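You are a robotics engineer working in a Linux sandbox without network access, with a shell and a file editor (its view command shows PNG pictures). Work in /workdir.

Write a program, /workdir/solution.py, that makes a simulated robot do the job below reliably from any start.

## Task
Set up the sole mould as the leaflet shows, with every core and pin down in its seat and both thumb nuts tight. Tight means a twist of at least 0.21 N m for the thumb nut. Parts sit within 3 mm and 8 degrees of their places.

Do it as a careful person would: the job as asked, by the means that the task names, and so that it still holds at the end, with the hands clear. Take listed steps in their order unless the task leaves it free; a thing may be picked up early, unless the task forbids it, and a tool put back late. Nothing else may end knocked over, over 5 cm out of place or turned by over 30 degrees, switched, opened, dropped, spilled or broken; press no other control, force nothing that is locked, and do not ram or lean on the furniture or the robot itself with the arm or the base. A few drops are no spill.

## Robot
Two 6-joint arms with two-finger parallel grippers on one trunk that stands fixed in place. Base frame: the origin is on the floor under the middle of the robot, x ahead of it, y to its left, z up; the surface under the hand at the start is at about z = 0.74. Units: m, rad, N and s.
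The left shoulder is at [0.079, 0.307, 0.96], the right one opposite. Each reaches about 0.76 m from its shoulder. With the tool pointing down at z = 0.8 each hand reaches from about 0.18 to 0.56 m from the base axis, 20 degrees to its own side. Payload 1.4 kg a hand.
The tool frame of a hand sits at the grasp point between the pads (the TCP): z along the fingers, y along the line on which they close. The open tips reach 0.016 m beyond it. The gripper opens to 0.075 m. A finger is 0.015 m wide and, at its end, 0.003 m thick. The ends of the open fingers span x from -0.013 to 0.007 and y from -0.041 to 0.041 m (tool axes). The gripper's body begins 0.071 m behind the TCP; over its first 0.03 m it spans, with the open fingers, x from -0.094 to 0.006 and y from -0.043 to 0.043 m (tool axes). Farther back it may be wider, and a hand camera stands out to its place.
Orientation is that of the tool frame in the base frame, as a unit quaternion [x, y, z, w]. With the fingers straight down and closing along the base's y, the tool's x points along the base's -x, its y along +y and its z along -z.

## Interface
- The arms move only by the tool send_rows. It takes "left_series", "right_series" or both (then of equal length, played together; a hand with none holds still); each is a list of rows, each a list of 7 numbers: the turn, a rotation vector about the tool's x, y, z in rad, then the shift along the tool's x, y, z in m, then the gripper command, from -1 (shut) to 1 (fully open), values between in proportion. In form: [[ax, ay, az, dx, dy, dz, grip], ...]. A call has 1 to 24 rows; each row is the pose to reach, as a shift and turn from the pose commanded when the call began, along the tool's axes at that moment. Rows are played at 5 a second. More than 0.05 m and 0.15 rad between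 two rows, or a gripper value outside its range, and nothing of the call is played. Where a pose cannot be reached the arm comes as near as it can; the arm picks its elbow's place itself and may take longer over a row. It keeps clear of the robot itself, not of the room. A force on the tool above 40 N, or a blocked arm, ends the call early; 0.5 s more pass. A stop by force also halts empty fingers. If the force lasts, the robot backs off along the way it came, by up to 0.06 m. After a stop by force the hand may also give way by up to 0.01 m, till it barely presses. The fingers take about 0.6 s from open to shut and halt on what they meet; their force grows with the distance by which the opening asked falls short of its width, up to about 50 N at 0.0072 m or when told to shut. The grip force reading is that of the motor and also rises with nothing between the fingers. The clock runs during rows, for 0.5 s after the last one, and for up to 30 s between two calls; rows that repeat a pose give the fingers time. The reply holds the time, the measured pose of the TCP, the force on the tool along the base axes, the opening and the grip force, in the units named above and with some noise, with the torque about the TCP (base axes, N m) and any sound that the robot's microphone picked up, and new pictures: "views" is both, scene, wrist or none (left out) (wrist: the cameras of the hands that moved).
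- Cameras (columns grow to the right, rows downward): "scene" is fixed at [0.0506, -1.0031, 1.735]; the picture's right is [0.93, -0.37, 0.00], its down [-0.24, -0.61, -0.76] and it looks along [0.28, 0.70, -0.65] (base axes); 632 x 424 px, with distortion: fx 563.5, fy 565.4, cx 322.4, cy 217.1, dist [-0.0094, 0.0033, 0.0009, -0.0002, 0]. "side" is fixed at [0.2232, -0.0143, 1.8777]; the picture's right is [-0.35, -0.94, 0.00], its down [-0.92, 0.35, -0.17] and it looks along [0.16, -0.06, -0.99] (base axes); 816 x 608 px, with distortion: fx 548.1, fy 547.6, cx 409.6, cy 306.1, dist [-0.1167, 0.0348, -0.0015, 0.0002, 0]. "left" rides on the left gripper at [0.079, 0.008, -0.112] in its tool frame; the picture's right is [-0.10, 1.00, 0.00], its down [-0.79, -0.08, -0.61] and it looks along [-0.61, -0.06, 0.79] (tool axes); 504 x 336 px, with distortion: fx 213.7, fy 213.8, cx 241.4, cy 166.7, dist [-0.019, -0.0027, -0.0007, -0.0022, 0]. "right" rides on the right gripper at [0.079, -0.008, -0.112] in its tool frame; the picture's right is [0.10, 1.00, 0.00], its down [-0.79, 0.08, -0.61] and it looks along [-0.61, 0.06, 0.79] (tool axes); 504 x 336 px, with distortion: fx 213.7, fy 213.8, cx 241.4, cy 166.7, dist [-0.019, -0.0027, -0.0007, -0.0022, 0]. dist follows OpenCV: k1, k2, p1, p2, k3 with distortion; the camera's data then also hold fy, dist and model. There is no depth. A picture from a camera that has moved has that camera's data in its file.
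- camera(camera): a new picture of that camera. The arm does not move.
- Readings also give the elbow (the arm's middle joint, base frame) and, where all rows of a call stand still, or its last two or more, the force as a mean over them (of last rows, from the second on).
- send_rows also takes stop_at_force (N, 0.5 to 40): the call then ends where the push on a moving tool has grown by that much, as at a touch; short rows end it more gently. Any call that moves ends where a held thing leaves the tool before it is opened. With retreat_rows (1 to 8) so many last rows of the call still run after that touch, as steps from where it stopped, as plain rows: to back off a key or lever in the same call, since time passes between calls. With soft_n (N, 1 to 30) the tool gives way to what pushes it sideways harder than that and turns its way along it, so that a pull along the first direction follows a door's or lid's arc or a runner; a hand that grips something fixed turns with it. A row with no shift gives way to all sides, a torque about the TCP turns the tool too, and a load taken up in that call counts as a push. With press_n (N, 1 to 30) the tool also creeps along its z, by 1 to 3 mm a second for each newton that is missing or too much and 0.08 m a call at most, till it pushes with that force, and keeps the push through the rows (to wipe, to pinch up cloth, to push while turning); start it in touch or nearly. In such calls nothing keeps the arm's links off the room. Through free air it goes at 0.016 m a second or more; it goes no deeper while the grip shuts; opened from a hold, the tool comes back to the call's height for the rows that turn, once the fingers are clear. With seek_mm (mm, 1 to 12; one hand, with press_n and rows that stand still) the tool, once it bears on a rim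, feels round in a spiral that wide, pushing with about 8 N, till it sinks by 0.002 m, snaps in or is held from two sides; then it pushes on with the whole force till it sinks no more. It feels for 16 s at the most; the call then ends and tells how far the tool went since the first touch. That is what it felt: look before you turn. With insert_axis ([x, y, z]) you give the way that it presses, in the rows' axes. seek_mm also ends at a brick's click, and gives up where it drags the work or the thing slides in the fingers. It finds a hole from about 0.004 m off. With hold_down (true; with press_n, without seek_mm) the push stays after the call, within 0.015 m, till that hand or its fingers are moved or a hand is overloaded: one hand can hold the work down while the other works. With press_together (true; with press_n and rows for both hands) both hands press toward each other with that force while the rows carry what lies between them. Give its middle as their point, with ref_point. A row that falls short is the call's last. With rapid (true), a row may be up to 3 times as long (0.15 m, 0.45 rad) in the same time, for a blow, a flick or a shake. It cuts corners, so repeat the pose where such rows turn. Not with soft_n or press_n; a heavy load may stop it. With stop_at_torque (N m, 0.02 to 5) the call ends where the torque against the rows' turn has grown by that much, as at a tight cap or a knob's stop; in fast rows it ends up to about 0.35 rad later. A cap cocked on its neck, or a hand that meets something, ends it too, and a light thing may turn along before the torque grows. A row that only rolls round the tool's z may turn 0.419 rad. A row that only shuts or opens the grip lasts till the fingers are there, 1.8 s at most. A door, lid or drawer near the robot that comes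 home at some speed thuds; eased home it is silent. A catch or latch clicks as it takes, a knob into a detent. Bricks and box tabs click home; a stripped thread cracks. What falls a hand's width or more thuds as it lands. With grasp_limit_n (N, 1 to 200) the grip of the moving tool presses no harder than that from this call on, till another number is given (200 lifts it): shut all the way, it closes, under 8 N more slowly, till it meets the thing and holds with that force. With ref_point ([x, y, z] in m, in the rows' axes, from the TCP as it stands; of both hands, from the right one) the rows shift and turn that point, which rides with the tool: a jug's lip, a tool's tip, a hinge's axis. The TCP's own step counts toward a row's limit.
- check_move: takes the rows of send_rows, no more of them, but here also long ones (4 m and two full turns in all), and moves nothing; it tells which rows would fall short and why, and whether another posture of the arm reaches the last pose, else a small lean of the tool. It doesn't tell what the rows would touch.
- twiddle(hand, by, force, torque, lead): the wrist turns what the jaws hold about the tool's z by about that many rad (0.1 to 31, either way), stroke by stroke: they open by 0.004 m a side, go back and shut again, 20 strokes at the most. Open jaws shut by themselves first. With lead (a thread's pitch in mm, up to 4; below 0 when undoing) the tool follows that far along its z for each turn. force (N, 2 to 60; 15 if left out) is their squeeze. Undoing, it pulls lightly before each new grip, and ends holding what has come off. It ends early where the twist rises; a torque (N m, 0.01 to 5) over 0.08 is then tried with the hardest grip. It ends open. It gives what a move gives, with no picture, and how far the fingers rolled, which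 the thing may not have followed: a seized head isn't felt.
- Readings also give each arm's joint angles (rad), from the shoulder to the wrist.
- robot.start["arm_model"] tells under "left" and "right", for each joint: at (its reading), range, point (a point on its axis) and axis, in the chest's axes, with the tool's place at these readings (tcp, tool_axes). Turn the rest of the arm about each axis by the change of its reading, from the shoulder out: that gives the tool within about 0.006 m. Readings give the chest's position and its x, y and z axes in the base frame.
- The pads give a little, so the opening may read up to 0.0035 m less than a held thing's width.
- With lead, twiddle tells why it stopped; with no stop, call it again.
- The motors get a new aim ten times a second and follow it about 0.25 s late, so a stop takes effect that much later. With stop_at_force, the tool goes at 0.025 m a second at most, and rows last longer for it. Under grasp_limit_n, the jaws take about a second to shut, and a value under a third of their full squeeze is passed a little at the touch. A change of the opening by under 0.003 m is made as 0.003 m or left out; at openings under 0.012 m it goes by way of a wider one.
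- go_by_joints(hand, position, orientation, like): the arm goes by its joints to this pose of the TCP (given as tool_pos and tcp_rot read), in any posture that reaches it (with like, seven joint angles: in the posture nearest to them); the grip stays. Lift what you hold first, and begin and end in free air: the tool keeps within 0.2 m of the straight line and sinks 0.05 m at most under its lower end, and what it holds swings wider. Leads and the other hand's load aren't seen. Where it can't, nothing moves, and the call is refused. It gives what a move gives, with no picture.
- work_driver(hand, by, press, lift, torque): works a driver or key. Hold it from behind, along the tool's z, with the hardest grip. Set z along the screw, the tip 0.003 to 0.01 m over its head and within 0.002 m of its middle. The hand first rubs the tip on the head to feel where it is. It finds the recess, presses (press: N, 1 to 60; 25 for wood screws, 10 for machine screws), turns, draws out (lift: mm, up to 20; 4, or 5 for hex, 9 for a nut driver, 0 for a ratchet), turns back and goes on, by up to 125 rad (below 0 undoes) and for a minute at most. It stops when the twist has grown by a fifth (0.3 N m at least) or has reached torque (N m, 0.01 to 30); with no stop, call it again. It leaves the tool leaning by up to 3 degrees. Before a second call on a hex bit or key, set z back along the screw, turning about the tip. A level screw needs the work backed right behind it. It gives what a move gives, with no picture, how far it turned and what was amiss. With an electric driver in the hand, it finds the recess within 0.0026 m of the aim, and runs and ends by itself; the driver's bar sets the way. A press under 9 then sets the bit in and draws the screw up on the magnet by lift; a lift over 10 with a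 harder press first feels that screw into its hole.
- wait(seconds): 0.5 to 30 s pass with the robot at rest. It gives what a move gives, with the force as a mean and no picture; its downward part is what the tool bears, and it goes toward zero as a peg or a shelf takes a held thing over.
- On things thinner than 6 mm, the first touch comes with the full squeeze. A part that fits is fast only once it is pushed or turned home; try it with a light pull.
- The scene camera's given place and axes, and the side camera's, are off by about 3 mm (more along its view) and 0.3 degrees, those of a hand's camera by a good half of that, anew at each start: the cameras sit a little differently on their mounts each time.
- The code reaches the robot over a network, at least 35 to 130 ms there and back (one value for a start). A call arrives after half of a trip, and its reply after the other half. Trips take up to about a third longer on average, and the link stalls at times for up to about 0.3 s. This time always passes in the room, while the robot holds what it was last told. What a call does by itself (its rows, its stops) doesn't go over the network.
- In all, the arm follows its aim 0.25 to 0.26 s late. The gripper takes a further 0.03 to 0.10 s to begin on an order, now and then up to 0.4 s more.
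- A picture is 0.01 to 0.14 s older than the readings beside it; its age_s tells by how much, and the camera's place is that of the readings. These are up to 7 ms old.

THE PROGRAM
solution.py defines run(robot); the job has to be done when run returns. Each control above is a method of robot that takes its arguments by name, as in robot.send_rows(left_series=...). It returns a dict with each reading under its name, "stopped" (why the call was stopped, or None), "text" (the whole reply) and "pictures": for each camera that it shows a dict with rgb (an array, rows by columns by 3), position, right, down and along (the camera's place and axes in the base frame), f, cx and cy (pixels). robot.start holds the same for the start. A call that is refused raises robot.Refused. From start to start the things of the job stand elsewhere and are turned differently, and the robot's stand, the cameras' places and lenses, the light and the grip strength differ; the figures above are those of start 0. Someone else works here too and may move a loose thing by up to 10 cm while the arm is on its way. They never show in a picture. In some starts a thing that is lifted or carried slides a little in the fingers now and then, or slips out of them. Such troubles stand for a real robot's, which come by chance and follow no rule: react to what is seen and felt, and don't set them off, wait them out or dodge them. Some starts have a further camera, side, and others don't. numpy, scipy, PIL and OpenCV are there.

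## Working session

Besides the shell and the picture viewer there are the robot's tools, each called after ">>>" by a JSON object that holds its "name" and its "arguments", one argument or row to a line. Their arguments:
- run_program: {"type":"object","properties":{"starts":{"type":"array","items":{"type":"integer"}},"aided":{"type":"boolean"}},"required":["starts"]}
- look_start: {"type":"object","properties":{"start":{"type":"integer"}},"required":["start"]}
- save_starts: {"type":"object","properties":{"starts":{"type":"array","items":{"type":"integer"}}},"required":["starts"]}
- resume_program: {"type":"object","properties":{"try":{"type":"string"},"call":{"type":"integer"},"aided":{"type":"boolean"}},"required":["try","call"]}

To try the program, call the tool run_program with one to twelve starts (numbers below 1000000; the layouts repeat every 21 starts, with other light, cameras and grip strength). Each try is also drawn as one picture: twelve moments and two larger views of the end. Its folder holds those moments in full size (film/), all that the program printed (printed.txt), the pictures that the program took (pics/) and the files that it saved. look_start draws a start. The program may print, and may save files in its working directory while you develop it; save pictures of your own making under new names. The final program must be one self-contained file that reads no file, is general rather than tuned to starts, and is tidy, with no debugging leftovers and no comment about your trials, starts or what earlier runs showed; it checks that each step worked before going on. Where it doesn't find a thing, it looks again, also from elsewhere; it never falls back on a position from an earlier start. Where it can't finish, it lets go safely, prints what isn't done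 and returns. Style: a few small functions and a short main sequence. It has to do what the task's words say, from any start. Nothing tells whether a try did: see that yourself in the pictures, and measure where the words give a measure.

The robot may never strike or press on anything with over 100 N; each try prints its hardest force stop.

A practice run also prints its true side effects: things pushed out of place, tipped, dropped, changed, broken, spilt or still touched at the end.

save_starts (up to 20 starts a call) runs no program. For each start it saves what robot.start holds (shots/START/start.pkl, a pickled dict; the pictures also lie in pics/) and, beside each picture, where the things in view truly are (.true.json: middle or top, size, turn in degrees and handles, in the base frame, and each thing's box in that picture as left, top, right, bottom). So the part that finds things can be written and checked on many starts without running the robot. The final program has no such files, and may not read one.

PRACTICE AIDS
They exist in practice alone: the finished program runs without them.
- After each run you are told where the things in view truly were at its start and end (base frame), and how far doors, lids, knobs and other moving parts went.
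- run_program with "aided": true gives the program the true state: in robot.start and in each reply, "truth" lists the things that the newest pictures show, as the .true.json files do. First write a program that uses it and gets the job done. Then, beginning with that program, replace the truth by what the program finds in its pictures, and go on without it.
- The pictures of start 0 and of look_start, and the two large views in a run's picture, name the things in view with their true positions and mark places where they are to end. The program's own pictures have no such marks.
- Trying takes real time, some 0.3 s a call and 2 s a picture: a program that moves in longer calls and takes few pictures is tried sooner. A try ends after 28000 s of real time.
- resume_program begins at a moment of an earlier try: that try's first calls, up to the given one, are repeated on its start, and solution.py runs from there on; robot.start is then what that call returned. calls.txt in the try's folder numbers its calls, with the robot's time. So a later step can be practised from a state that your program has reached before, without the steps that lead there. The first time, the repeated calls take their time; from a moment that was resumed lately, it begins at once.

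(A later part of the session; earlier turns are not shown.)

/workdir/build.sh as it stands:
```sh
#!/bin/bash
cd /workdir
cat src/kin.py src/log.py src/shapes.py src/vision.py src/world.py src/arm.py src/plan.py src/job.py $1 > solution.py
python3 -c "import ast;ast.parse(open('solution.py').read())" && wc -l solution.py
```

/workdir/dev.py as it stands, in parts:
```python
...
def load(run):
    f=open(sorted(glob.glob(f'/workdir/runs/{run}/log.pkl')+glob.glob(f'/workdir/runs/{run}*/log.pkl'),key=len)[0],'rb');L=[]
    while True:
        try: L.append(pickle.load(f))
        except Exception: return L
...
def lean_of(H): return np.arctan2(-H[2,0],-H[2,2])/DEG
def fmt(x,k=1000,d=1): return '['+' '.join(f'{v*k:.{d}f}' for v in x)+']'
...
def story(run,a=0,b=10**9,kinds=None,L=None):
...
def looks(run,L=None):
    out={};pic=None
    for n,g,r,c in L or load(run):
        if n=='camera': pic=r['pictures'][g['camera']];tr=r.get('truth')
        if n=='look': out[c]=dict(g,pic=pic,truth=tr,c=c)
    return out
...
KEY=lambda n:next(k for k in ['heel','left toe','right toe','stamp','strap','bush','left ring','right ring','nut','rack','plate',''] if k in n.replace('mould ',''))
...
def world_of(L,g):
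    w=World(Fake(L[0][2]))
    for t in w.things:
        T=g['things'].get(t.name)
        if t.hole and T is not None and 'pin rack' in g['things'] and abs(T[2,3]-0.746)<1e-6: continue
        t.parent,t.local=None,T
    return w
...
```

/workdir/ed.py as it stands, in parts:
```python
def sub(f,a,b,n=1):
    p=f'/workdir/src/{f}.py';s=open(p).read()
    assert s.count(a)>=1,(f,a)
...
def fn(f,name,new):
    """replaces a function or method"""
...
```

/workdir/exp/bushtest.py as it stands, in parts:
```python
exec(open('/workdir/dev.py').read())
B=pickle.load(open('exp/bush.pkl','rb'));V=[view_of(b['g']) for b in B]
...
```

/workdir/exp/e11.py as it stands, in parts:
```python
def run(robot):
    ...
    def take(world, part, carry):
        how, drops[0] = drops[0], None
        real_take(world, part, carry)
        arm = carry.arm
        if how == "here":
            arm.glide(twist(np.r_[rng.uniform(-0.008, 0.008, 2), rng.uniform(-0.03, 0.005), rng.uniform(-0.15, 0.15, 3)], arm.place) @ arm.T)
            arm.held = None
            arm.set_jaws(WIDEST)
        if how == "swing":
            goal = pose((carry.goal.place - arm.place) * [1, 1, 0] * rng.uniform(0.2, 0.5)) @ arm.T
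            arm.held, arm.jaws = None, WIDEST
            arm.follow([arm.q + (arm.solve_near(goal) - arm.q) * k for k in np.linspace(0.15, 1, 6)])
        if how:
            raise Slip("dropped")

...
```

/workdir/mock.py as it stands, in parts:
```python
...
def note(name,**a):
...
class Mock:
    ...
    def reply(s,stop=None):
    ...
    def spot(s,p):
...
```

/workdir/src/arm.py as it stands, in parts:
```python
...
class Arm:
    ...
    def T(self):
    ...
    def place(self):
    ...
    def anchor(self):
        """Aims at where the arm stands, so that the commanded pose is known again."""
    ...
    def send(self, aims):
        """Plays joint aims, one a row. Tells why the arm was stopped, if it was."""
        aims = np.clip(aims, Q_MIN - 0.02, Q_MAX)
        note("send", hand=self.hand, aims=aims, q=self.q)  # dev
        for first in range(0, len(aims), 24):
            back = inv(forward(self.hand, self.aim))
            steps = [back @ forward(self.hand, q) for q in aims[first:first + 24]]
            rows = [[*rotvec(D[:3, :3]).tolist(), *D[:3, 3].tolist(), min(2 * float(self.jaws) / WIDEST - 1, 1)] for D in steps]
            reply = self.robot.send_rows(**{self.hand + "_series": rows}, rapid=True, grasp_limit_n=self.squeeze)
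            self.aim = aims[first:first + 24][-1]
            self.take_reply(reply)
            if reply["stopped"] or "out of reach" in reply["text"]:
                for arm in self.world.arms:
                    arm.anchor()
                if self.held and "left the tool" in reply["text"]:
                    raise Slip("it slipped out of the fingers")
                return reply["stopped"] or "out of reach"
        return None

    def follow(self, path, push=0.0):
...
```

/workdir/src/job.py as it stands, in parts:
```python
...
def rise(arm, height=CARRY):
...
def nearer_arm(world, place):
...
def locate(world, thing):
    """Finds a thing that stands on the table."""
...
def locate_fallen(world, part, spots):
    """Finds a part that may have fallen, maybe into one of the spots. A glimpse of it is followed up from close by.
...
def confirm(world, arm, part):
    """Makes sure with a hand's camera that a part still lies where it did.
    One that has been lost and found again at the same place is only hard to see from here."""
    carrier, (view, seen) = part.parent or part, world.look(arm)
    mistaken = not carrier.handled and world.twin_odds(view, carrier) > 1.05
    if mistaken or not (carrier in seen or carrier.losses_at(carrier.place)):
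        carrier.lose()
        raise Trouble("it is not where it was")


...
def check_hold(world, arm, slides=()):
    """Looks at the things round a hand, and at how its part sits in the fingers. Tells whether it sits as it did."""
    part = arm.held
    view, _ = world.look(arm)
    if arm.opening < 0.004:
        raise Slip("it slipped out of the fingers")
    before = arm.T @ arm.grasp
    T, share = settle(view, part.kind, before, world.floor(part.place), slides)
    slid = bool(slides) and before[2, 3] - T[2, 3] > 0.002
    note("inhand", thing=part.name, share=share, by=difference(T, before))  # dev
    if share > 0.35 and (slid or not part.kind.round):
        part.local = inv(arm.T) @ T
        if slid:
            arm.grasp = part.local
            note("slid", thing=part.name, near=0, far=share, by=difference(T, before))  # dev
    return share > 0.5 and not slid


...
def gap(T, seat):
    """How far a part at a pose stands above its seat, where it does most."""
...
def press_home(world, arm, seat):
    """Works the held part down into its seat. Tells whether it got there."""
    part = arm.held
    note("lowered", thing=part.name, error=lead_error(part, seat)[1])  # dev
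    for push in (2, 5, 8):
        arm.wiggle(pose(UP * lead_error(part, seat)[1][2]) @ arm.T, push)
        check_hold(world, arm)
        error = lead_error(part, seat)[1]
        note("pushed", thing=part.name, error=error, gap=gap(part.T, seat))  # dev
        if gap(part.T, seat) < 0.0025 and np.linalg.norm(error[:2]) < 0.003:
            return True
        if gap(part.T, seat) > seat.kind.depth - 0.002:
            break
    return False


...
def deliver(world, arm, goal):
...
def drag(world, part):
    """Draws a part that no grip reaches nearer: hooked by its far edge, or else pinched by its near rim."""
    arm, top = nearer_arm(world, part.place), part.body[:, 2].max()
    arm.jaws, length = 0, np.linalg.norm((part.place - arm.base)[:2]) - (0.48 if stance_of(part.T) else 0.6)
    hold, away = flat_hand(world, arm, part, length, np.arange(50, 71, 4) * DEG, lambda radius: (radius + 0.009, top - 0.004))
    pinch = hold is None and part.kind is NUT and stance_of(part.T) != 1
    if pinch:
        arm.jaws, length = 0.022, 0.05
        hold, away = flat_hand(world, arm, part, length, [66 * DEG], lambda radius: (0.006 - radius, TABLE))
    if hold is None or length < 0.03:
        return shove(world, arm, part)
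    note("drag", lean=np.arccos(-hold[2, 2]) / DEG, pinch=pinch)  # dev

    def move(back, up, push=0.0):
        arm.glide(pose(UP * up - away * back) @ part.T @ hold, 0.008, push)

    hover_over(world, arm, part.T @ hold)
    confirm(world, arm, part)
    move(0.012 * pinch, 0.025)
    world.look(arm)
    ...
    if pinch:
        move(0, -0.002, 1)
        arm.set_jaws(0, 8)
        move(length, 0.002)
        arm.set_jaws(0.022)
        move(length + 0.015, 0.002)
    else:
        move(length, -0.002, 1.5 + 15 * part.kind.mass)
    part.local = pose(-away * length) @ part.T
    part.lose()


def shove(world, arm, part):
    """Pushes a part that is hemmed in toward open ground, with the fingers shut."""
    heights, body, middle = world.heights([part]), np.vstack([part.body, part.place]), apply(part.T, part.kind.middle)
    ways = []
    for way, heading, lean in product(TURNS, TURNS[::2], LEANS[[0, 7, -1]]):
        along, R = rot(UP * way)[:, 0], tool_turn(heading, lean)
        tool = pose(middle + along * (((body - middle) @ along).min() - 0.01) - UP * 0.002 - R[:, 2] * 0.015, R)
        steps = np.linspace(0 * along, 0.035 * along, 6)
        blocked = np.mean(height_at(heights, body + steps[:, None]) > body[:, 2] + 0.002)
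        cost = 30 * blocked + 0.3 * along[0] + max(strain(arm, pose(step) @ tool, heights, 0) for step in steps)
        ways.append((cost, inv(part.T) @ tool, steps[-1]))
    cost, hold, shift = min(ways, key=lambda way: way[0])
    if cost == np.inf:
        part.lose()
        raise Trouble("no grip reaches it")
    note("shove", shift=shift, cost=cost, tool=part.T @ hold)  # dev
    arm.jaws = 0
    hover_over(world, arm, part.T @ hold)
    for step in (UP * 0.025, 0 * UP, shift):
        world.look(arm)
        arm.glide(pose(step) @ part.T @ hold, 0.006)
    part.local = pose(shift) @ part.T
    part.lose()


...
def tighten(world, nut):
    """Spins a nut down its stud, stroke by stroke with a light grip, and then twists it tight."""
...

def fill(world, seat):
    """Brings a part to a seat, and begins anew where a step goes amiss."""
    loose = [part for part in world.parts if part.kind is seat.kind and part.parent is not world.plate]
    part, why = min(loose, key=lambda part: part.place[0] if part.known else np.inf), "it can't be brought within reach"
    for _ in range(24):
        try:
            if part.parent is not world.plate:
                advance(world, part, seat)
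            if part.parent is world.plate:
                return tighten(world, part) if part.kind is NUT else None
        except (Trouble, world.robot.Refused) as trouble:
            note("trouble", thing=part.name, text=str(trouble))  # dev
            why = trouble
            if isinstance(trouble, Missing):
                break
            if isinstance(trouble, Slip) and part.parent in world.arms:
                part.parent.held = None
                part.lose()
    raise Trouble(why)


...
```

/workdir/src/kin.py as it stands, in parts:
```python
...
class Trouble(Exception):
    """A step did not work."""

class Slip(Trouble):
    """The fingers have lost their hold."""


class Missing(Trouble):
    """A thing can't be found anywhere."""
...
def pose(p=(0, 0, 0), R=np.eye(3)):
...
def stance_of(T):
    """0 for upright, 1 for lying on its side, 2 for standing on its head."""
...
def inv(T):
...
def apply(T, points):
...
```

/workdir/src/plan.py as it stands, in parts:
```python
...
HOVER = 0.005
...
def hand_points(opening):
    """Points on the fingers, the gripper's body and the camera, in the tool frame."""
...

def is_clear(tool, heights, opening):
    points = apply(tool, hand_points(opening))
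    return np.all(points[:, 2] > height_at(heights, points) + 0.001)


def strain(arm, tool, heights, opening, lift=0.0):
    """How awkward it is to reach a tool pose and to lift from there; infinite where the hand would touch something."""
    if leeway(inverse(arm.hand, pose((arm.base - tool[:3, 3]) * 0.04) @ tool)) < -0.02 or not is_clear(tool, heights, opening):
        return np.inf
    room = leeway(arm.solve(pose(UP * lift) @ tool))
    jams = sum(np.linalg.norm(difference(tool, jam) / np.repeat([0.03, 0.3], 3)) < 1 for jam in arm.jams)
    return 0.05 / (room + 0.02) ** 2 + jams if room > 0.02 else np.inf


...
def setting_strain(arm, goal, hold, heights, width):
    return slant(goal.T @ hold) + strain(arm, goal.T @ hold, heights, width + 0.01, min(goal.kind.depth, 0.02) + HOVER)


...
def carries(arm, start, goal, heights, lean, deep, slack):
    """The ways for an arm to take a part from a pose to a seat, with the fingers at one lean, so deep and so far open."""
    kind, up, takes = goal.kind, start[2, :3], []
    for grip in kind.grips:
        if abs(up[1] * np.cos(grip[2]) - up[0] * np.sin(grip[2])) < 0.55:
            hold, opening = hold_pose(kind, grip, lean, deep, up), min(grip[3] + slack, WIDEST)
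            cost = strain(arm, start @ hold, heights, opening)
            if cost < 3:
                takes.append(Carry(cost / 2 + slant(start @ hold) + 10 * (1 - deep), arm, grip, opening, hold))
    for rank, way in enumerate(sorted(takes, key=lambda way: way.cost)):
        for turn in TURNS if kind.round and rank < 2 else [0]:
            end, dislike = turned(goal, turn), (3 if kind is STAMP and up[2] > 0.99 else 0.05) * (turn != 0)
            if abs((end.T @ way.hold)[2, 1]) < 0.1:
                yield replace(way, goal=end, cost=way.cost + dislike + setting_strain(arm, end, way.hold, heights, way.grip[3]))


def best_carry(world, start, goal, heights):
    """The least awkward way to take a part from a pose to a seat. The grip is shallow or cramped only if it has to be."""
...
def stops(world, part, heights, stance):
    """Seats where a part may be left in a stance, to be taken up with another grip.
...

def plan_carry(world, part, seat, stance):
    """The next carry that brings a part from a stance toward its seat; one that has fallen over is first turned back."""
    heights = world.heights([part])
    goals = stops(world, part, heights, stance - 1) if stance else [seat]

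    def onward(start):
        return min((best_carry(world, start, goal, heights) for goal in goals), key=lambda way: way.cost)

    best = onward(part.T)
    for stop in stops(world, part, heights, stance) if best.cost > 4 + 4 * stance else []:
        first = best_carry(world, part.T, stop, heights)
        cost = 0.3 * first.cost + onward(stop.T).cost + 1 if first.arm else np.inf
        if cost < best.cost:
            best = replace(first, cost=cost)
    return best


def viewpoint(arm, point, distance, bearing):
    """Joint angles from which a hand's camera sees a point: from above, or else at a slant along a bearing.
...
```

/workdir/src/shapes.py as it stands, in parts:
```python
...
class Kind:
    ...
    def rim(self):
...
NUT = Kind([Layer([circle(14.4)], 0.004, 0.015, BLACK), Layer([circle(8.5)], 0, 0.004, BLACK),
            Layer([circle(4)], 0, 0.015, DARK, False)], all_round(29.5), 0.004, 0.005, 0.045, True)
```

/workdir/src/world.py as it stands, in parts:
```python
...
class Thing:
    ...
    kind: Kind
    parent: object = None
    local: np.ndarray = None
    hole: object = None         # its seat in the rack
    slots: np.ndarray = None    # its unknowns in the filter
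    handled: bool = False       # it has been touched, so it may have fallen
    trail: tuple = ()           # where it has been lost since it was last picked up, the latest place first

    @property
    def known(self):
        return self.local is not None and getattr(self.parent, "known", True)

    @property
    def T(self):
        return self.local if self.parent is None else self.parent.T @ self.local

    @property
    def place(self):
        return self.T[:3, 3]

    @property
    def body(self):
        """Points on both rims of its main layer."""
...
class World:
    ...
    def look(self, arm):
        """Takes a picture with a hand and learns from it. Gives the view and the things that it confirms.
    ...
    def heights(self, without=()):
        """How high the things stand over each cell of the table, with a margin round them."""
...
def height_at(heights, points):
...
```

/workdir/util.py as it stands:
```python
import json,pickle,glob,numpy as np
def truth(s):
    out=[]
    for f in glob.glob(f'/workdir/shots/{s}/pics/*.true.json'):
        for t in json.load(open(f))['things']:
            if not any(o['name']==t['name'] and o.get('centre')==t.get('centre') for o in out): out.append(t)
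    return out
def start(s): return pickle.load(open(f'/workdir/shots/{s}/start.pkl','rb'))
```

View /workdir/v/a.png

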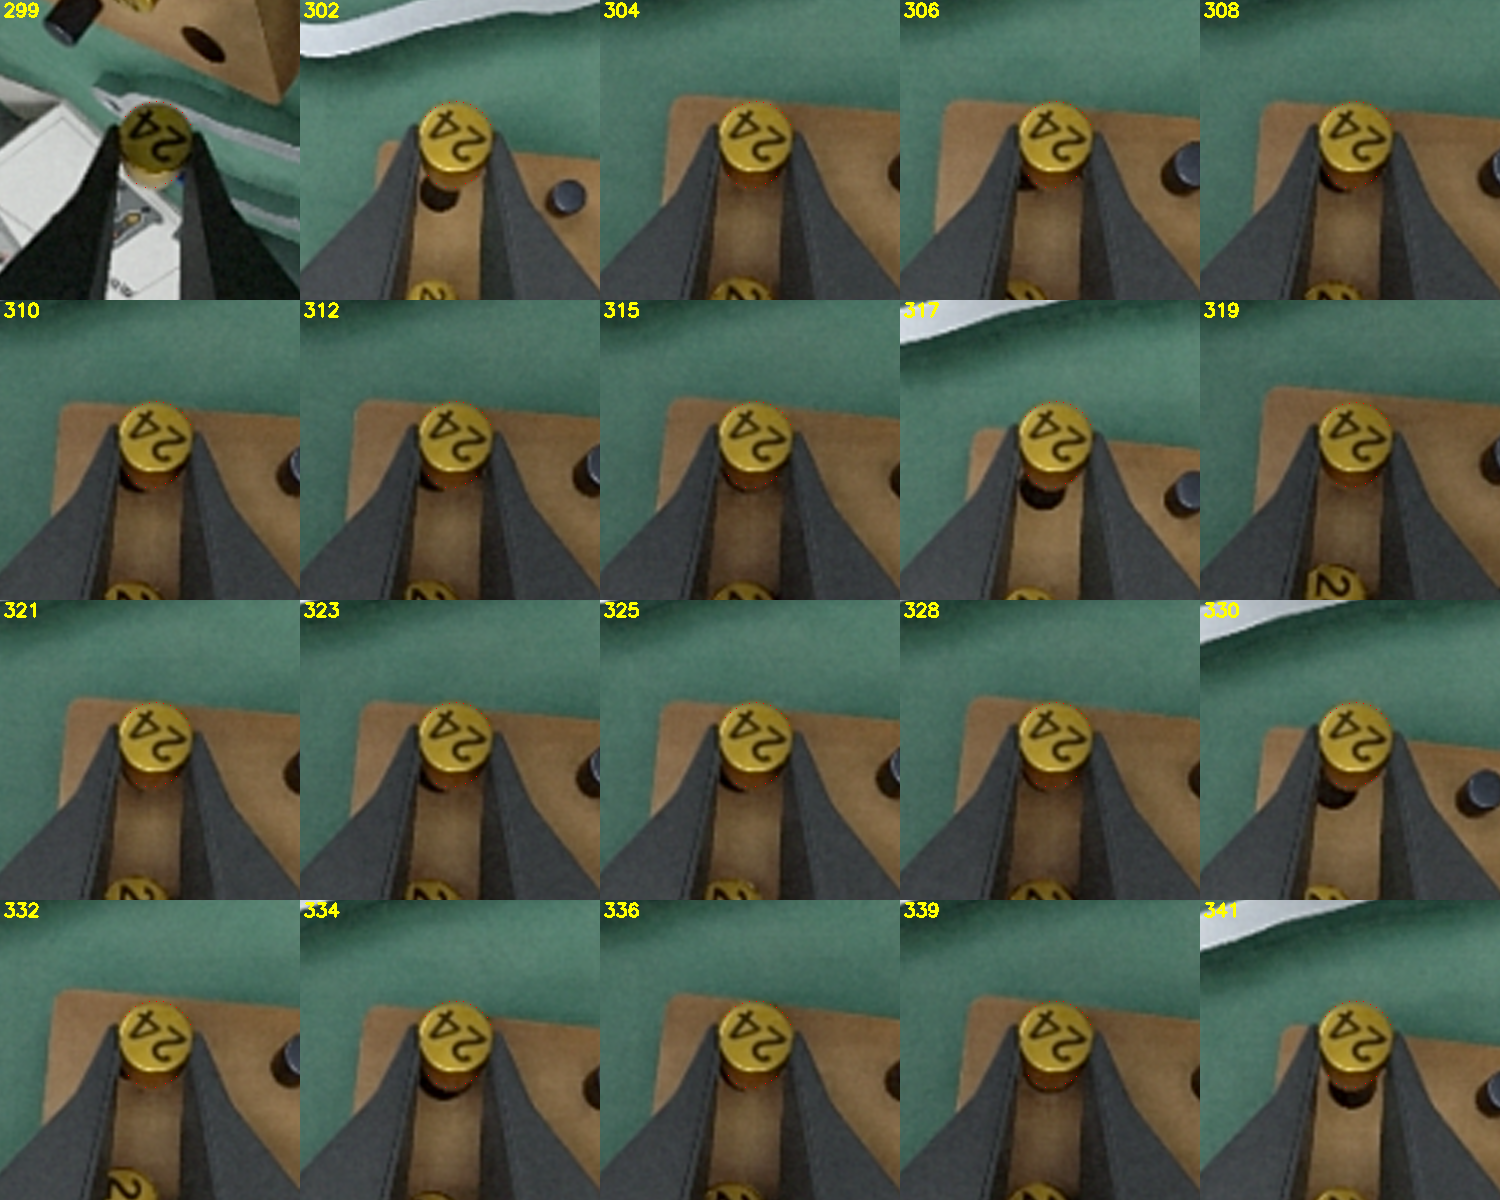

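```bash
cd /workdir; python3 - <<'E'
exec(open('/workdir/dev.py').read())
for run,cs in (('022_start72',(315,328,467)),('021_start57',(488,590)),('021_start64',(230,326)),('021_start50',(461,538)),('022_start77',(310,342))):
    L=load(run);LK=looks('',L)
    for c in cs:
        c=min(LK,key=lambda k:abs(k-c));g=LK[c];w=world_of(L,g)
        if not g['held']: print(run,c,'none');continue
        p=next(t for t in w.parts if t.name==g['held']);H=w.heights([p]);hold=inv(g['things'][p.name])@g['tool']
        seat=min([p.hole,w.seats[w.parts.index(p)]],key=lambda s:np.linalg.norm(s.place-p.place));tool=pose(seat.place-p.place)@g['tool']
        out=[]
        for op in (p.kind.grips[0][3]-0.002,p.kind.grips[0][3]+0.01):
            P=apply(tool,hand_points(op));out.append((P[:,2]-height_at(H,P)).min())
        print(run,c,KEY(p.name),f'lean {lean_of(hold):.0f} gap {gap(p.T,seat)*1000:.0f}',fmt(out))
E
```

```text
022_start72 315 stamp lean -45 gap 14 [-10.9 -0.9]
022_start72 328 stamp lean -45 gap 12 [-9.6 -0.7]
022_start72 467 stamp lean -46 gap -1 [3.4 3.4]
021_start57 488 strap lean -46 gap 9 [-0.2 -0.2]
021_start57 590 strap lean -47 gap -0 [1.4 1.4]
021_start64 230 stamp lean -20 gap 4 [0.9 0.9]
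021_start64 326 stamp lean -45 gap 4 [2.0 1.9]
021_start50 461 bush lean 49 gap 14 [-5.5 -5.5]
021_start50 538 bush lean 51 gap 0 [-5.7 -5.7]
022_start77 309 stamp lean 89 gap 59 [-34.4 -34.4]
022_start77 341 stamp lean -45 gap -8 [27.6 27.5]
```

```bash
cd /workdir; python3 - <<'E'
from ed import *
fn('plan','is_clear','''
def is_clear(tool, heights, *openings):
    points = apply(tool, np.vstack([hand_points(opening) for opening in openings]))
    return np.all(points[:, 2] > height_at(heights, points) + 0.001)
''')
sub('plan',"def strain(arm, tool, heights, opening, lift=0.0):","def strain(arm, tool, heights, *openings, lift=0.0):")
sub('plan',"not is_clear(tool, heights, opening):","not is_clear(tool, heights, *openings):")
sub('plan',"heights, width + 0.01, min(goal.kind.depth, 0.02) + HOVER)","heights, width, width + 0.01, lift=min(goal.kind.depth, 0.02) + HOVER)")
sub('plan',"cost = strain(arm, start @ hold, heights, opening)","cost = strain(arm, start @ hold, heights, opening, grip[3])")
fn('plan','plan_carry','''
def plan_carry(world, part, seat, stance):
    """The next carry that brings a part from a stance toward its seat. One that has fallen over is first turned back;
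    one that leans and can't be set upright is first laid down."""
    heights = world.heights([part])
    goals = stops(world, part, heights, stance - 1) if stance else [seat]

    def onward(start):
        return min((best_carry(world, start, goal, heights) for goal in goals), key=lambda way: way.cost)

    best = onward(part.T)
    for stop in stops(world, part, heights, stance) if best.cost > 4 + 4 * stance else []:
        first = best_carry(world, part.T, stop, heights)
        cost = 0.3 * first.cost + onward(stop.T).cost + 1 if first.arm else np.inf
        if cost < best.cost:
            best = replace(first, cost=cost)
    return best if best.arm or stance or part.T[2, 2] > 0.95 else plan_carry(world, part, seat, 1)
''')
fn('world','lose','''
    def lose(self, shift=0):
        self.trail, self.parent, self.local = (self.place + shift, *self.trail), None, None
''')
sub('job',"""    part.local = pose(-away * length) @ part.T
    part.lose()
""","""    (part.parent or part).lose(-away * length)
""")
sub('job',"""    part.local = pose(shift) @ part.T
    part.lose()
""","""    (part.parent or part).lose(shift)
""")
fn('job','advance','''
def advance(world, parts, seat):
    """Takes one of several like parts a step toward a seat."""
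    for arm in world.arms:
        rise(arm)
        if arm.held:
            return deliver(world, arm, arm.origin)
    for part in parts:
        if part.handled and part.local is None:
            return locate_fallen(world, part, [spot for spot in (part.hole, seat) if spot and spot.known])
    known = sorted((part for part in parts if part.known), key=lambda part: part.place[0])
    if not known:
        return locate(world, parts[0].parent or parts[0])
    for part in sorted(known, key=lambda part: not part.handled):
        carry = plan_carry(world, part, seat, stance_of(part.T))
        if carry.arm:
            note("plan", thing=part.name, hand=carry.arm.hand, grip=carry.grip, hold=carry.hold, cost=carry.cost, final=carry.goal.parent is world.plate)  # dev
            take(world, part, carry)
            return deliver(world, carry.arm, carry.goal)
    return drag(world, known[0])
''')
fn('job','fill','''
def fill(world, seat):
    """Brings a part to a seat, and begins anew where a step goes amiss."""
    parts = [part for part in world.parts if part.kind is seat.kind and part.parent is not world.plate]
    why = "it can't be brought within reach"
    for _ in range(24):
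        try:
            for part in parts:
                if part.parent is world.plate:
                    return tighten(world, part) if part.kind is NUT else None
            advance(world, parts, seat)
        except (Trouble, world.robot.Refused) as trouble:
            note("trouble", thing=seat.name, text=str(trouble))  # dev
            why = trouble
            if isinstance(trouble, Missing):
                break
    raise Trouble(why)
''')
sub('kin','''class Slip(Trouble):
    """The fingers have lost their hold."""


''','')
sub('arm','''                if self.held and "left the tool" in reply["text"]:
                    raise Slip("it slipped out of the fingers")
                return reply["stopped"] or "out of reach"
        return None
''','''            if self.held and (self.opening < 0.004 or "left the tool" in reply["text"]):
                self.held.lose()
                self.held = None
                raise Trouble("it slipped out of the fingers")
            if stop:
                return stop
        return None
''')
sub('arm','''            if reply["stopped"] or "out of reach" in reply["text"]:
                for arm in self.world.arms:
                    arm.anchor()
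''','''            stop = reply["stopped"] or ("out of reach" in reply["text"] and "out of reach")
            for arm in self.world.arms if stop else []:
                arm.anchor()
''')
sub('job','''    if arm.opening < 0.004:
        raise Slip("it slipped out of the fingers")
''','')
E
grep -n "Slip" src/*.py mock.py; sed -i 's/raise Slip("dropped")/part.lose()\n            raise Trouble("dropped")/' exp/e11.py exp/e10.py; sed -n '/def send/,/return None/p' src/arm.py
```

```text
    def send(self, aims):
        """Plays joint aims, one a row. Tells why the arm was stopped, if it was."""
        aims = np.clip(aims, Q_MIN - 0.02, Q_MAX)
        note("send", hand=self.hand, aims=aims, q=self.q)  # dev
        for first in range(0, len(aims), 24):
            back = inv(forward(self.hand, self.aim))
            steps = [back @ forward(self.hand, q) for q in aims[first:first + 24]]
            rows = [[*rotvec(D[:3, :3]).tolist(), *D[:3, 3].tolist(), min(2 * float(self.jaws) / WIDEST - 1, 1)] for D in steps]
            reply = self.robot.send_rows(**{self.hand + "_series": rows}, rapid=True, grasp_limit_n=self.squeeze)
            self.aim = aims[first:first + 24][-1]
            self.take_reply(reply)
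            stop = reply["stopped"] or ("out of reach" in reply["text"] and "out of reach")
            for arm in self.world.arms if stop else []:
                arm.anchor()
            if self.held and (self.opening < 0.004 or "left the tool" in reply["text"]):
                self.held.lose()
                self.held = None
                raise Trouble("it slipped out of the fingers")
            if stop:
                return stop
        return None
```

```bash
cd /workdir; python3 - <<'E'
from ed import *
fn('job','advance','''
def advance(world, parts, seat):
    """Takes one of several like parts a step toward a seat."""
    for arm in world.arms:
        rise(arm)
        if arm.held:
            return deliver(world, arm, arm.origin)
    for part in parts:
        if part.handled and part.local is None:
            return locate_fallen(world, part, [spot for spot in (part.hole, seat) if spot and spot.known])
        if not part.known:
            return locate(world, part.carrier)
    parts = sorted(parts, key=lambda part: (not part.handled, part.place[0]))
    for part in parts:
        carry = plan_carry(world, part, seat, stance_of(part.T))
        if carry.arm:
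            note("plan", thing=part.name, hand=carry.arm.hand, grip=carry.grip, hold=carry.hold, cost=carry.cost, final=carry.goal.parent is world.plate)  # dev
            take(world, part, carry)
            return deliver(world, carry.arm, carry.goal)
    if not any(move(world, part) for move in (drag, shove) for part in parts):
        parts[0].carrier.lose()
        raise Trouble("no grip reaches it")
''')
sub('world','''    @property
    def T(self):
        return self.local if''','''    @property
    def carrier(self):
        return self.parent or self

    @property
    def T(self):
        return self.local if''')
sub('job',"carrier, (view, seen) = part.parent or part, world.look(arm)","carrier, (view, seen) = part.carrier, world.look(arm)")
sub('job',"""    (part.parent or part).lose(-away * length)
""","""    part.carrier.lose(-away * length)
    return True
""")
sub('job',"""    (part.parent or part).lose(shift)
""","""    part.lose(shift)
    return True
""")
sub('job',"        return shove(world, arm, part)\n","        return False\n")
sub('job','''pinched by its near rim."""''','''pinched by its near rim.
    Tells whether it could."""''')
sub('job','''def shove(world, arm, part):
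    """Pushes a part that is hemmed in toward open ground, with the fingers shut."""''','''def shove(world, part):
    """Pushes a part that is hemmed in toward open ground, with the fingers shut. Tells whether it could."""''')
sub('job',"    ways = []\n    for way, heading, lean","    arm, ways = nearer_arm(world, middle), []\n    for way, heading, lean")
sub('job',"""    if cost == np.inf:
        part.lose()
        raise Trouble("no grip reaches it")
""","""    if cost == np.inf or part.parent:
        return False
""")
E
sed -n '/^def drag/,/^# ----/p' src/job.py; sed -n 60,120p mock.py
```

```text
def drag(world, part):
    """Draws a part that no grip reaches nearer: hooked by its far edge, or else pinched by its near rim.
    Tells whether it could."""
    arm, top = nearer_arm(world, part.place), part.body[:, 2].max()
    arm.jaws, length = 0, np.linalg.norm((part.place - arm.base)[:2]) - (0.48 if stance_of(part.T) else 0.6)
    hold, away = flat_hand(world, arm, part, length, np.arange(50, 71, 4) * DEG, lambda radius: (radius + 0.009, top - 0.004))
    pinch = hold is None and part.kind is NUT and stance_of(part.T) != 1
    if pinch:
        arm.jaws, length = 0.022, 0.05
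        hold, away = flat_hand(world, arm, part, length, [66 * DEG], lambda radius: (0.006 - radius, TABLE))
    if hold is None or length < 0.03:
        return False
    note("drag", lean=np.arccos(-hold[2, 2]) / DEG, pinch=pinch)  # dev

    def move(back, up, push=0.0):
        arm.glide(pose(UP * up - away * back) @ part.T @ hold, 0.008, push)

    hover_over(world, arm, part.T @ hold)
    confirm(world, arm, part)
    move(0.012 * pinch, 0.025)
    world.look(arm)
    move(0.012 * pinch, 0.01)
    move(0.012 * pinch, -0.002, 1.5)
    if pinch:
        move(0, -0.002, 1)
        arm.set_jaws(0, 8)
        move(length, 0.002)
        arm.set_jaws(0.022)
        move(length + 0.015, 0.002)
    else:
        move(length, -0.002, 1.5 + 15 * part.kind.mass)
    part.carrier.lose(-away * length)
    return True


def shove(world, part):
    """Pushes a part that is hemmed in toward open ground, with the fingers shut. Tells whether it could."""
    heights, body, middle = world.heights([part]), np.vstack([part.body, part.place]), apply(part.T, part.kind.middle)
    arm, ways = nearer_arm(world, middle), []
    for way, heading, lean in product(TURNS, TURNS[::2], LEANS[[0, 7, -1]]):
        along, R = rot(UP * way)[:, 0], tool_turn(heading, lean)
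        tool = pose(middle + along * (((body - middle) @ along).min() - 0.01) - UP * 0.002 - R[:, 2] * 0.015, R)
        steps = np.linspace(0 * along, 0.035 * along, 6)
        blocked = np.mean(height_at(heights, body + steps[:, None]) > body[:, 2] + 0.002)
        cost = 30 * blocked + 0.3 * along[0] + max(strain(arm, pose(step) @ tool, heights, 0) for step in steps)
        ways.append((cost, inv(part.T) @ tool, steps[-1]))
    cost, hold, shift = min(ways, key=lambda way: way[0])
    if cost == np.inf or part.parent:
        return False
    note("shove", shift=shift, cost=cost, tool=part.T @ hold)  # dev
    arm.jaws = 0
    hover_over(world, arm, part.T @ hold)
    for step in (UP * 0.025, 0 * UP, shift):
        world.look(arm)
        arm.glide(pose(step) @ part.T @ hold, 0.006)
    part.lose(shift)
    return True


# ---------------------------------------------------------------- turning the nuts
            elif p.place[2]<s.bottom(p)<p.place[2]+z0-a.place[2]+0.001: a.q=a.q+(q0-a.q)*min(1,(s.bottom(p)-p.place[2])/max(z0-a.place[2],1e-6))
            if want>a.opening:
                s.release(a)
                if s.turns.get(p,0)>12: p.local[2,3]=TABLE+NUT_DOWN
            elif a.place[2]>0.83>z0 and s.rng.random()<s.p:
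                s.release(a,s.rng.random()<0.75);a.opening=0;return s.reply('the held thing left the tool')
        else:
            was,a.opening=a.opening,want
            for p in s.t.parts:
                g=[g for g in p.kind.grips if p.known and want<g[3]<was and np.linalg.norm((p.T@grip_frame(p.kind,g))[:3,3]-apply(a.T,PAD))<0.013 and abs((p.T@grip_frame(p.kind,g))[:3,1]@a.T[:3,1])>0.97]
                if g and not a.held: a.opening=g[0][3];p.local=inv(a.T)@p.T;p.parent=a;a.held=p
            if a.place[2]>0.83 and s.rng.random()<s.p/15:
                t=s.rng.choice([t for t in s.t.things[1:] if t.known and t.parent is None and t.place[2]<0.741 and t.kind.depth<0.02]);t.local=pose(np.r_[s.rng.uniform(-.03,.03,2),0])@t.local;print(s.n,'TRUE moved',t.name)
        return s.reply()
    def camera(s,camera):
        pic=dict(s.start['pictures'][camera]);v=View(pic)
        if camera in s.arm:
            a=s.arm[camera];G=forward(camera,a.q)@a.given_mount;v.T=a.T@a.mount
            pic.update(position=G[:3,3],right=G[:3,0],down=G[:3,1],along=G[:3,2])
        im=np.zeros_like(pic['rgb']);im[:]=(70,130,100);eye=v.T[:3,3]
        col={GREY:(130,130,140),DARK:(85,85,92),WARM:(190,130,60),BRASS:(210,180,30),SOOT:(35,35,45),STEEL:(200,200,205),SILVER:(225,225,225),BLACK:(50,50,55),UNSEEN:(120,120,130)}
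        for t in sorted(s.t.known(),key=lambda t:(t not in(s.t.plate,s.t.rack),t.kind.depth<0.02 or t.parent in s.t.arms or t.place[2]>0.76,-np.linalg.norm(t.body.mean(0)-eye))):
            up=apply(inv(t.T),eye)[2]>0.014;fl=s.t.floor(t.place)*(t not in(s.t.plate,s.t.rack))
            for l in sorted(t.kind.layers,key=lambda l:l.top if up else -l.bottom):
                Z=np.linspace(l.bottom,l.top,12)[::1 if up else -1]
                for z in Z[-1:] if (l.ink==DARK or not t.kind.round) and not l.walls else Z:
                    if apply(t.T,UP*z)[2]>=fl-1e-4: cv2.fillPoly(im,[np.int32(v.project(apply(t.T,lifted(o,z)))*8) for o in l.outlines[:1 if t.kind is BUSH else 99]],(30,30,30) if l.ink==DARK and len(l.outlines[0])==16 else col[l.ink] if l.walls or z==Z[-1] or stance_of(t.T)==1 else (75,115,95),cv2.LINE_8,3)
        pic['rgb']=im;r=s.reply();r['pictures']={camera:pic};return r
_n=Arm.nudge
def nudge(a,dq,extra): M.kick=dq;_n(a,dq,extra);M.kick=None
Arm.nudge=nudge
_w=Arm.wiggle
def wiggle(a,T,push):
    t=M.arm[a.hand];M.kick=t.solve(pose(UP*(M.bottom(t.held)-t.held.place[2]))@t.T)-t.q if t.held else None;_w(a,T,push);M.kick=None
Arm.wiggle=wiggle
M=Mock(int(sys.argv[1]),int(sys.argv[2]),float(sys.argv[3]));t0=time.time();run(M)
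print(M.n,'calls',round(time.time()-t0),'s; not seated:',[p.name for p in M.t.parts if not p.known or M.spot(p) not in M.t.seats])
```

```bash
cd /workdir; ./build.sh; (timeout 560 python3 mock.py 1 5 0.15 2>&1 | tail -12) & (timeout 560 python3 mock.py 14 7 0.15 2>&1 | tail -12); wait
```

```text
1817 solution.py
782 TRUE fall left ring [0.581 0.027 0.772] 0
785 trouble left ring it slipped out of the fingers  
791 found left ring  None 0
836 trouble left ring it doesn't go into its seat  
888 trouble left ring it doesn't go into its seat  
940 trouble left ring it doesn't go into its seat  
949 trouble left ring refused  
959 TRUE fall left ring [0.59  0.029 0.772] 0
962 trouble left ring it slipped out of the fingers  
1022 trouble left ring it is nowhere to be seen  
Stopped at the left ring: it is nowhere to be seen. Not done: left ring, right ring, left thumb nut, right thumb nut.
1023 calls 298 s; not seated: ['left ring', 'right ring', 'left thumb nut', 'right thumb nut']
830 trouble left ring it slipped out of the fingers  
836 found left ring  None 0
881 trouble left ring it doesn't go into its seat  
933 trouble left ring it doesn't go into its seat  
985 trouble left ring it doesn't go into its seat  
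1037 trouble left ring it doesn't go into its seat  
1089 trouble left ring it doesn't go into its seat  
1089 TRUE fall left ring [0.569 0.02  0.772] 0
1092 trouble left ring it slipped out of the fingers  
1146 trouble left ring it is nowhere to be seen  
Stopped at the left ring: it is nowhere to be seen. Not done: left ring, right ring, left thumb nut, right thumb nut.
1147 calls 328 s; not seated: ['left ring', 'right ring', 'left thumb nut', 'right thumb nut']
```

```bash
cd /workdir; python3 - <<'E'
exec(open('/workdir/dev.py').read())
for r in ('mock1','mock14'):
    L=load(r);print([(c,g['thing'],g['text'][:20]) for n,g,r,c in L if n=='trouble'][:14])
    c0=[c for n,g,r,c in L if n=='took' and 'ring' in g['thing']][0]
    story('',c0,c0+22,'took inhand lowered pushed trim',L)
E
```

```text
[(134, 'right toe core', 'it slipped out of th'), (199, 'left size stamp', 'it slipped out of th'), (217, 'left size stamp', 'it is not where it w'), (409, 'right strap pin of the right sole', 'it slipped out of th'), (428, 'right strap pin of the right sole', 'it slipped out of th'), (592, 'left ring', "it doesn't go into i"), (646, 'left ring', "it doesn't go into i"), (666, 'left ring', 'it slipped out of th'), (719, 'left ring', "it doesn't go into i"), (773, 'left ring', "it doesn't go into i"), (827, 'left ring', "it doesn't go into i"), (830, 'left ring', 'it slipped out of th'), (881, 'left ring', "it doesn't go into i"), (933, 'left ring', "it doesn't go into i")]
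553 took thing=left ring local=[-4.2 -38.2 23.4] yaw -86 tilt 152.0
555 inhand thing=left ring share=0.959 by=[-0.0 -0.2 0.0 0.2 0.6 -0.4]
558 inhand thing=left ring share=0.805 by=[0.0 -0.2 0.0 -0.3 0.6 -0.4]
560 inhand thing=left ring share=0.845 by=[0.0 -0.2 -0.0 -0.9 0.2 0.0]
560 trim error=[-0.1 -0.4 -0.0 0.4 0.0 -0.5]
561 lowered thing=left ring error=[2.6 -1.7 -16.0 -12.5 -25.1 -0.4]
563 inhand thing=left ring share=0.905 by=[0.1 -0.3 -0.0 -1.0 -0.3 -0.0]
563 pushed thing=left ring error=[2.6 -1.8 -2.5 -12.8 -24.9 -0.8] gap=0.00297
565 inhand thing=left ring share=0.905 by=[0.1 -0.3 -0.0 -1.0 -0.3 -0.0]
565 pushed thing=left ring error=[2.6 -1.8 -2.5 -12.8 -24.9 -0.8] gap=0.00298
567 inhand thing=left ring share=0.905 by=[0.1 -0.3 -0.0 -1.0 -0.3 -0.0]
567 pushed thing=left ring error=[2.6 -1.8 -2.5 -12.9 -24.9 -0.9] gap=0.00299
569 inhand thing=left ring share=0.865 by=[0.0 -0.2 -0.0 -0.4 0.4 -0.3]
571 inhand thing=left ring share=0.847 by=[0.0 -0.2 -0.0 -0.9 0.3 -0.1]
571 trim error=[-0.6 0.0 0.2 1.4 1.7 -0.7]
573 inhand thing=left ring share=0.851 by=[0.0 -0.3 -0.0 -1.0 0.3 -0.2]
573 trim error=[-0.2 0.0 0.1 2.8 0.1 3.8]
574 lowered thing=left ring error=[2.4 -1.4 -16.0 -10.3 -24.5 3.6]
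[(235, 'left strap pin of the left sole', 'it slipped out of th'), (341, 'right strap pin of the right sole', 'it slipped out of th'), (445, 'right strap pin of the right sole', "it doesn't go into i"), (536, 'right strap pin of the right sole', "it doesn't go into i"), (709, 'left ring', "it doesn't go into i"), (763, 'left ring', "it doesn't go into i"), (766, 'left ring', 'it slipped out of th'), (785, 'left ring', 'it slipped out of th'), (836, 'left ring', "it doesn't go into i"), (888, 'left ring', "it doesn't go into i"), (940, 'left ring', "it doesn't go into i"), (949, 'left ring', 'refused'), (962, 'left ring', 'it slipped out of th'), (1022, 'left ring', 'it is nowhere to be ')]
667 took thing=left ring local=[-4.3 -38.2 23.4] yaw -86 tilt 152.0
669 inhand thing=left ring share=0.969 by=[0.0 -0.2 -0.0 -1.0 0.9 -0.4]
672 inhand thing=left ring share=0.808 by=[-0.0 -0.2 0.0 -0.8 1.2 -0.6]
674 inhand thing=left ring share=0.84 by=[0.0 -0.2 -0.0 -0.6 0.5 0.0]
674 trim error=[-0.4 -0.4 0.1 -2.4 2.0 -1.9]
675 lowered thing=left ring error=[2.2 -1.8 -16.0 -15.1 -22.9 -1.8]
677 inhand thing=left ring share=0.927 by=[0.1 -0.3 -0.1 -1.9 0.1 0.1]
677 pushed thing=left ring error=[2.2 -1.9 -2.3 -14.1 -22.8 -1.9] gap=0.00272
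679 inhand thing=left ring share=0.927 by=[0.1 -0.3 -0.1 -1.9 0.1 0.1]
679 pushed thing=left ring error=[2.2 -1.9 -2.3 -14.2 -22.8 -1.9] gap=0.00275
681 inhand thing=left ring share=0.927 by=[0.1 -0.3 -0.1 -1.9 0.1 0.1]
681 pushed thing=left ring error=[2.2 -1.9 -2.3 -14.3 -22.9 -1.9] gap=0.00276
682 STOPPED the arm was blocked
686 inhand thing=left ring share=0.875 by=[0.0 -0.2 -0.0 -0.5 0.8 -0.4]
688 inhand thing=left ring share=0.848 by=[0.0 -0.2 -0.1 -0.7 0.6 -0.0]
688 trim error=[-0.8 -0.2 0.4 -1.6 2.9 -1.5]
```

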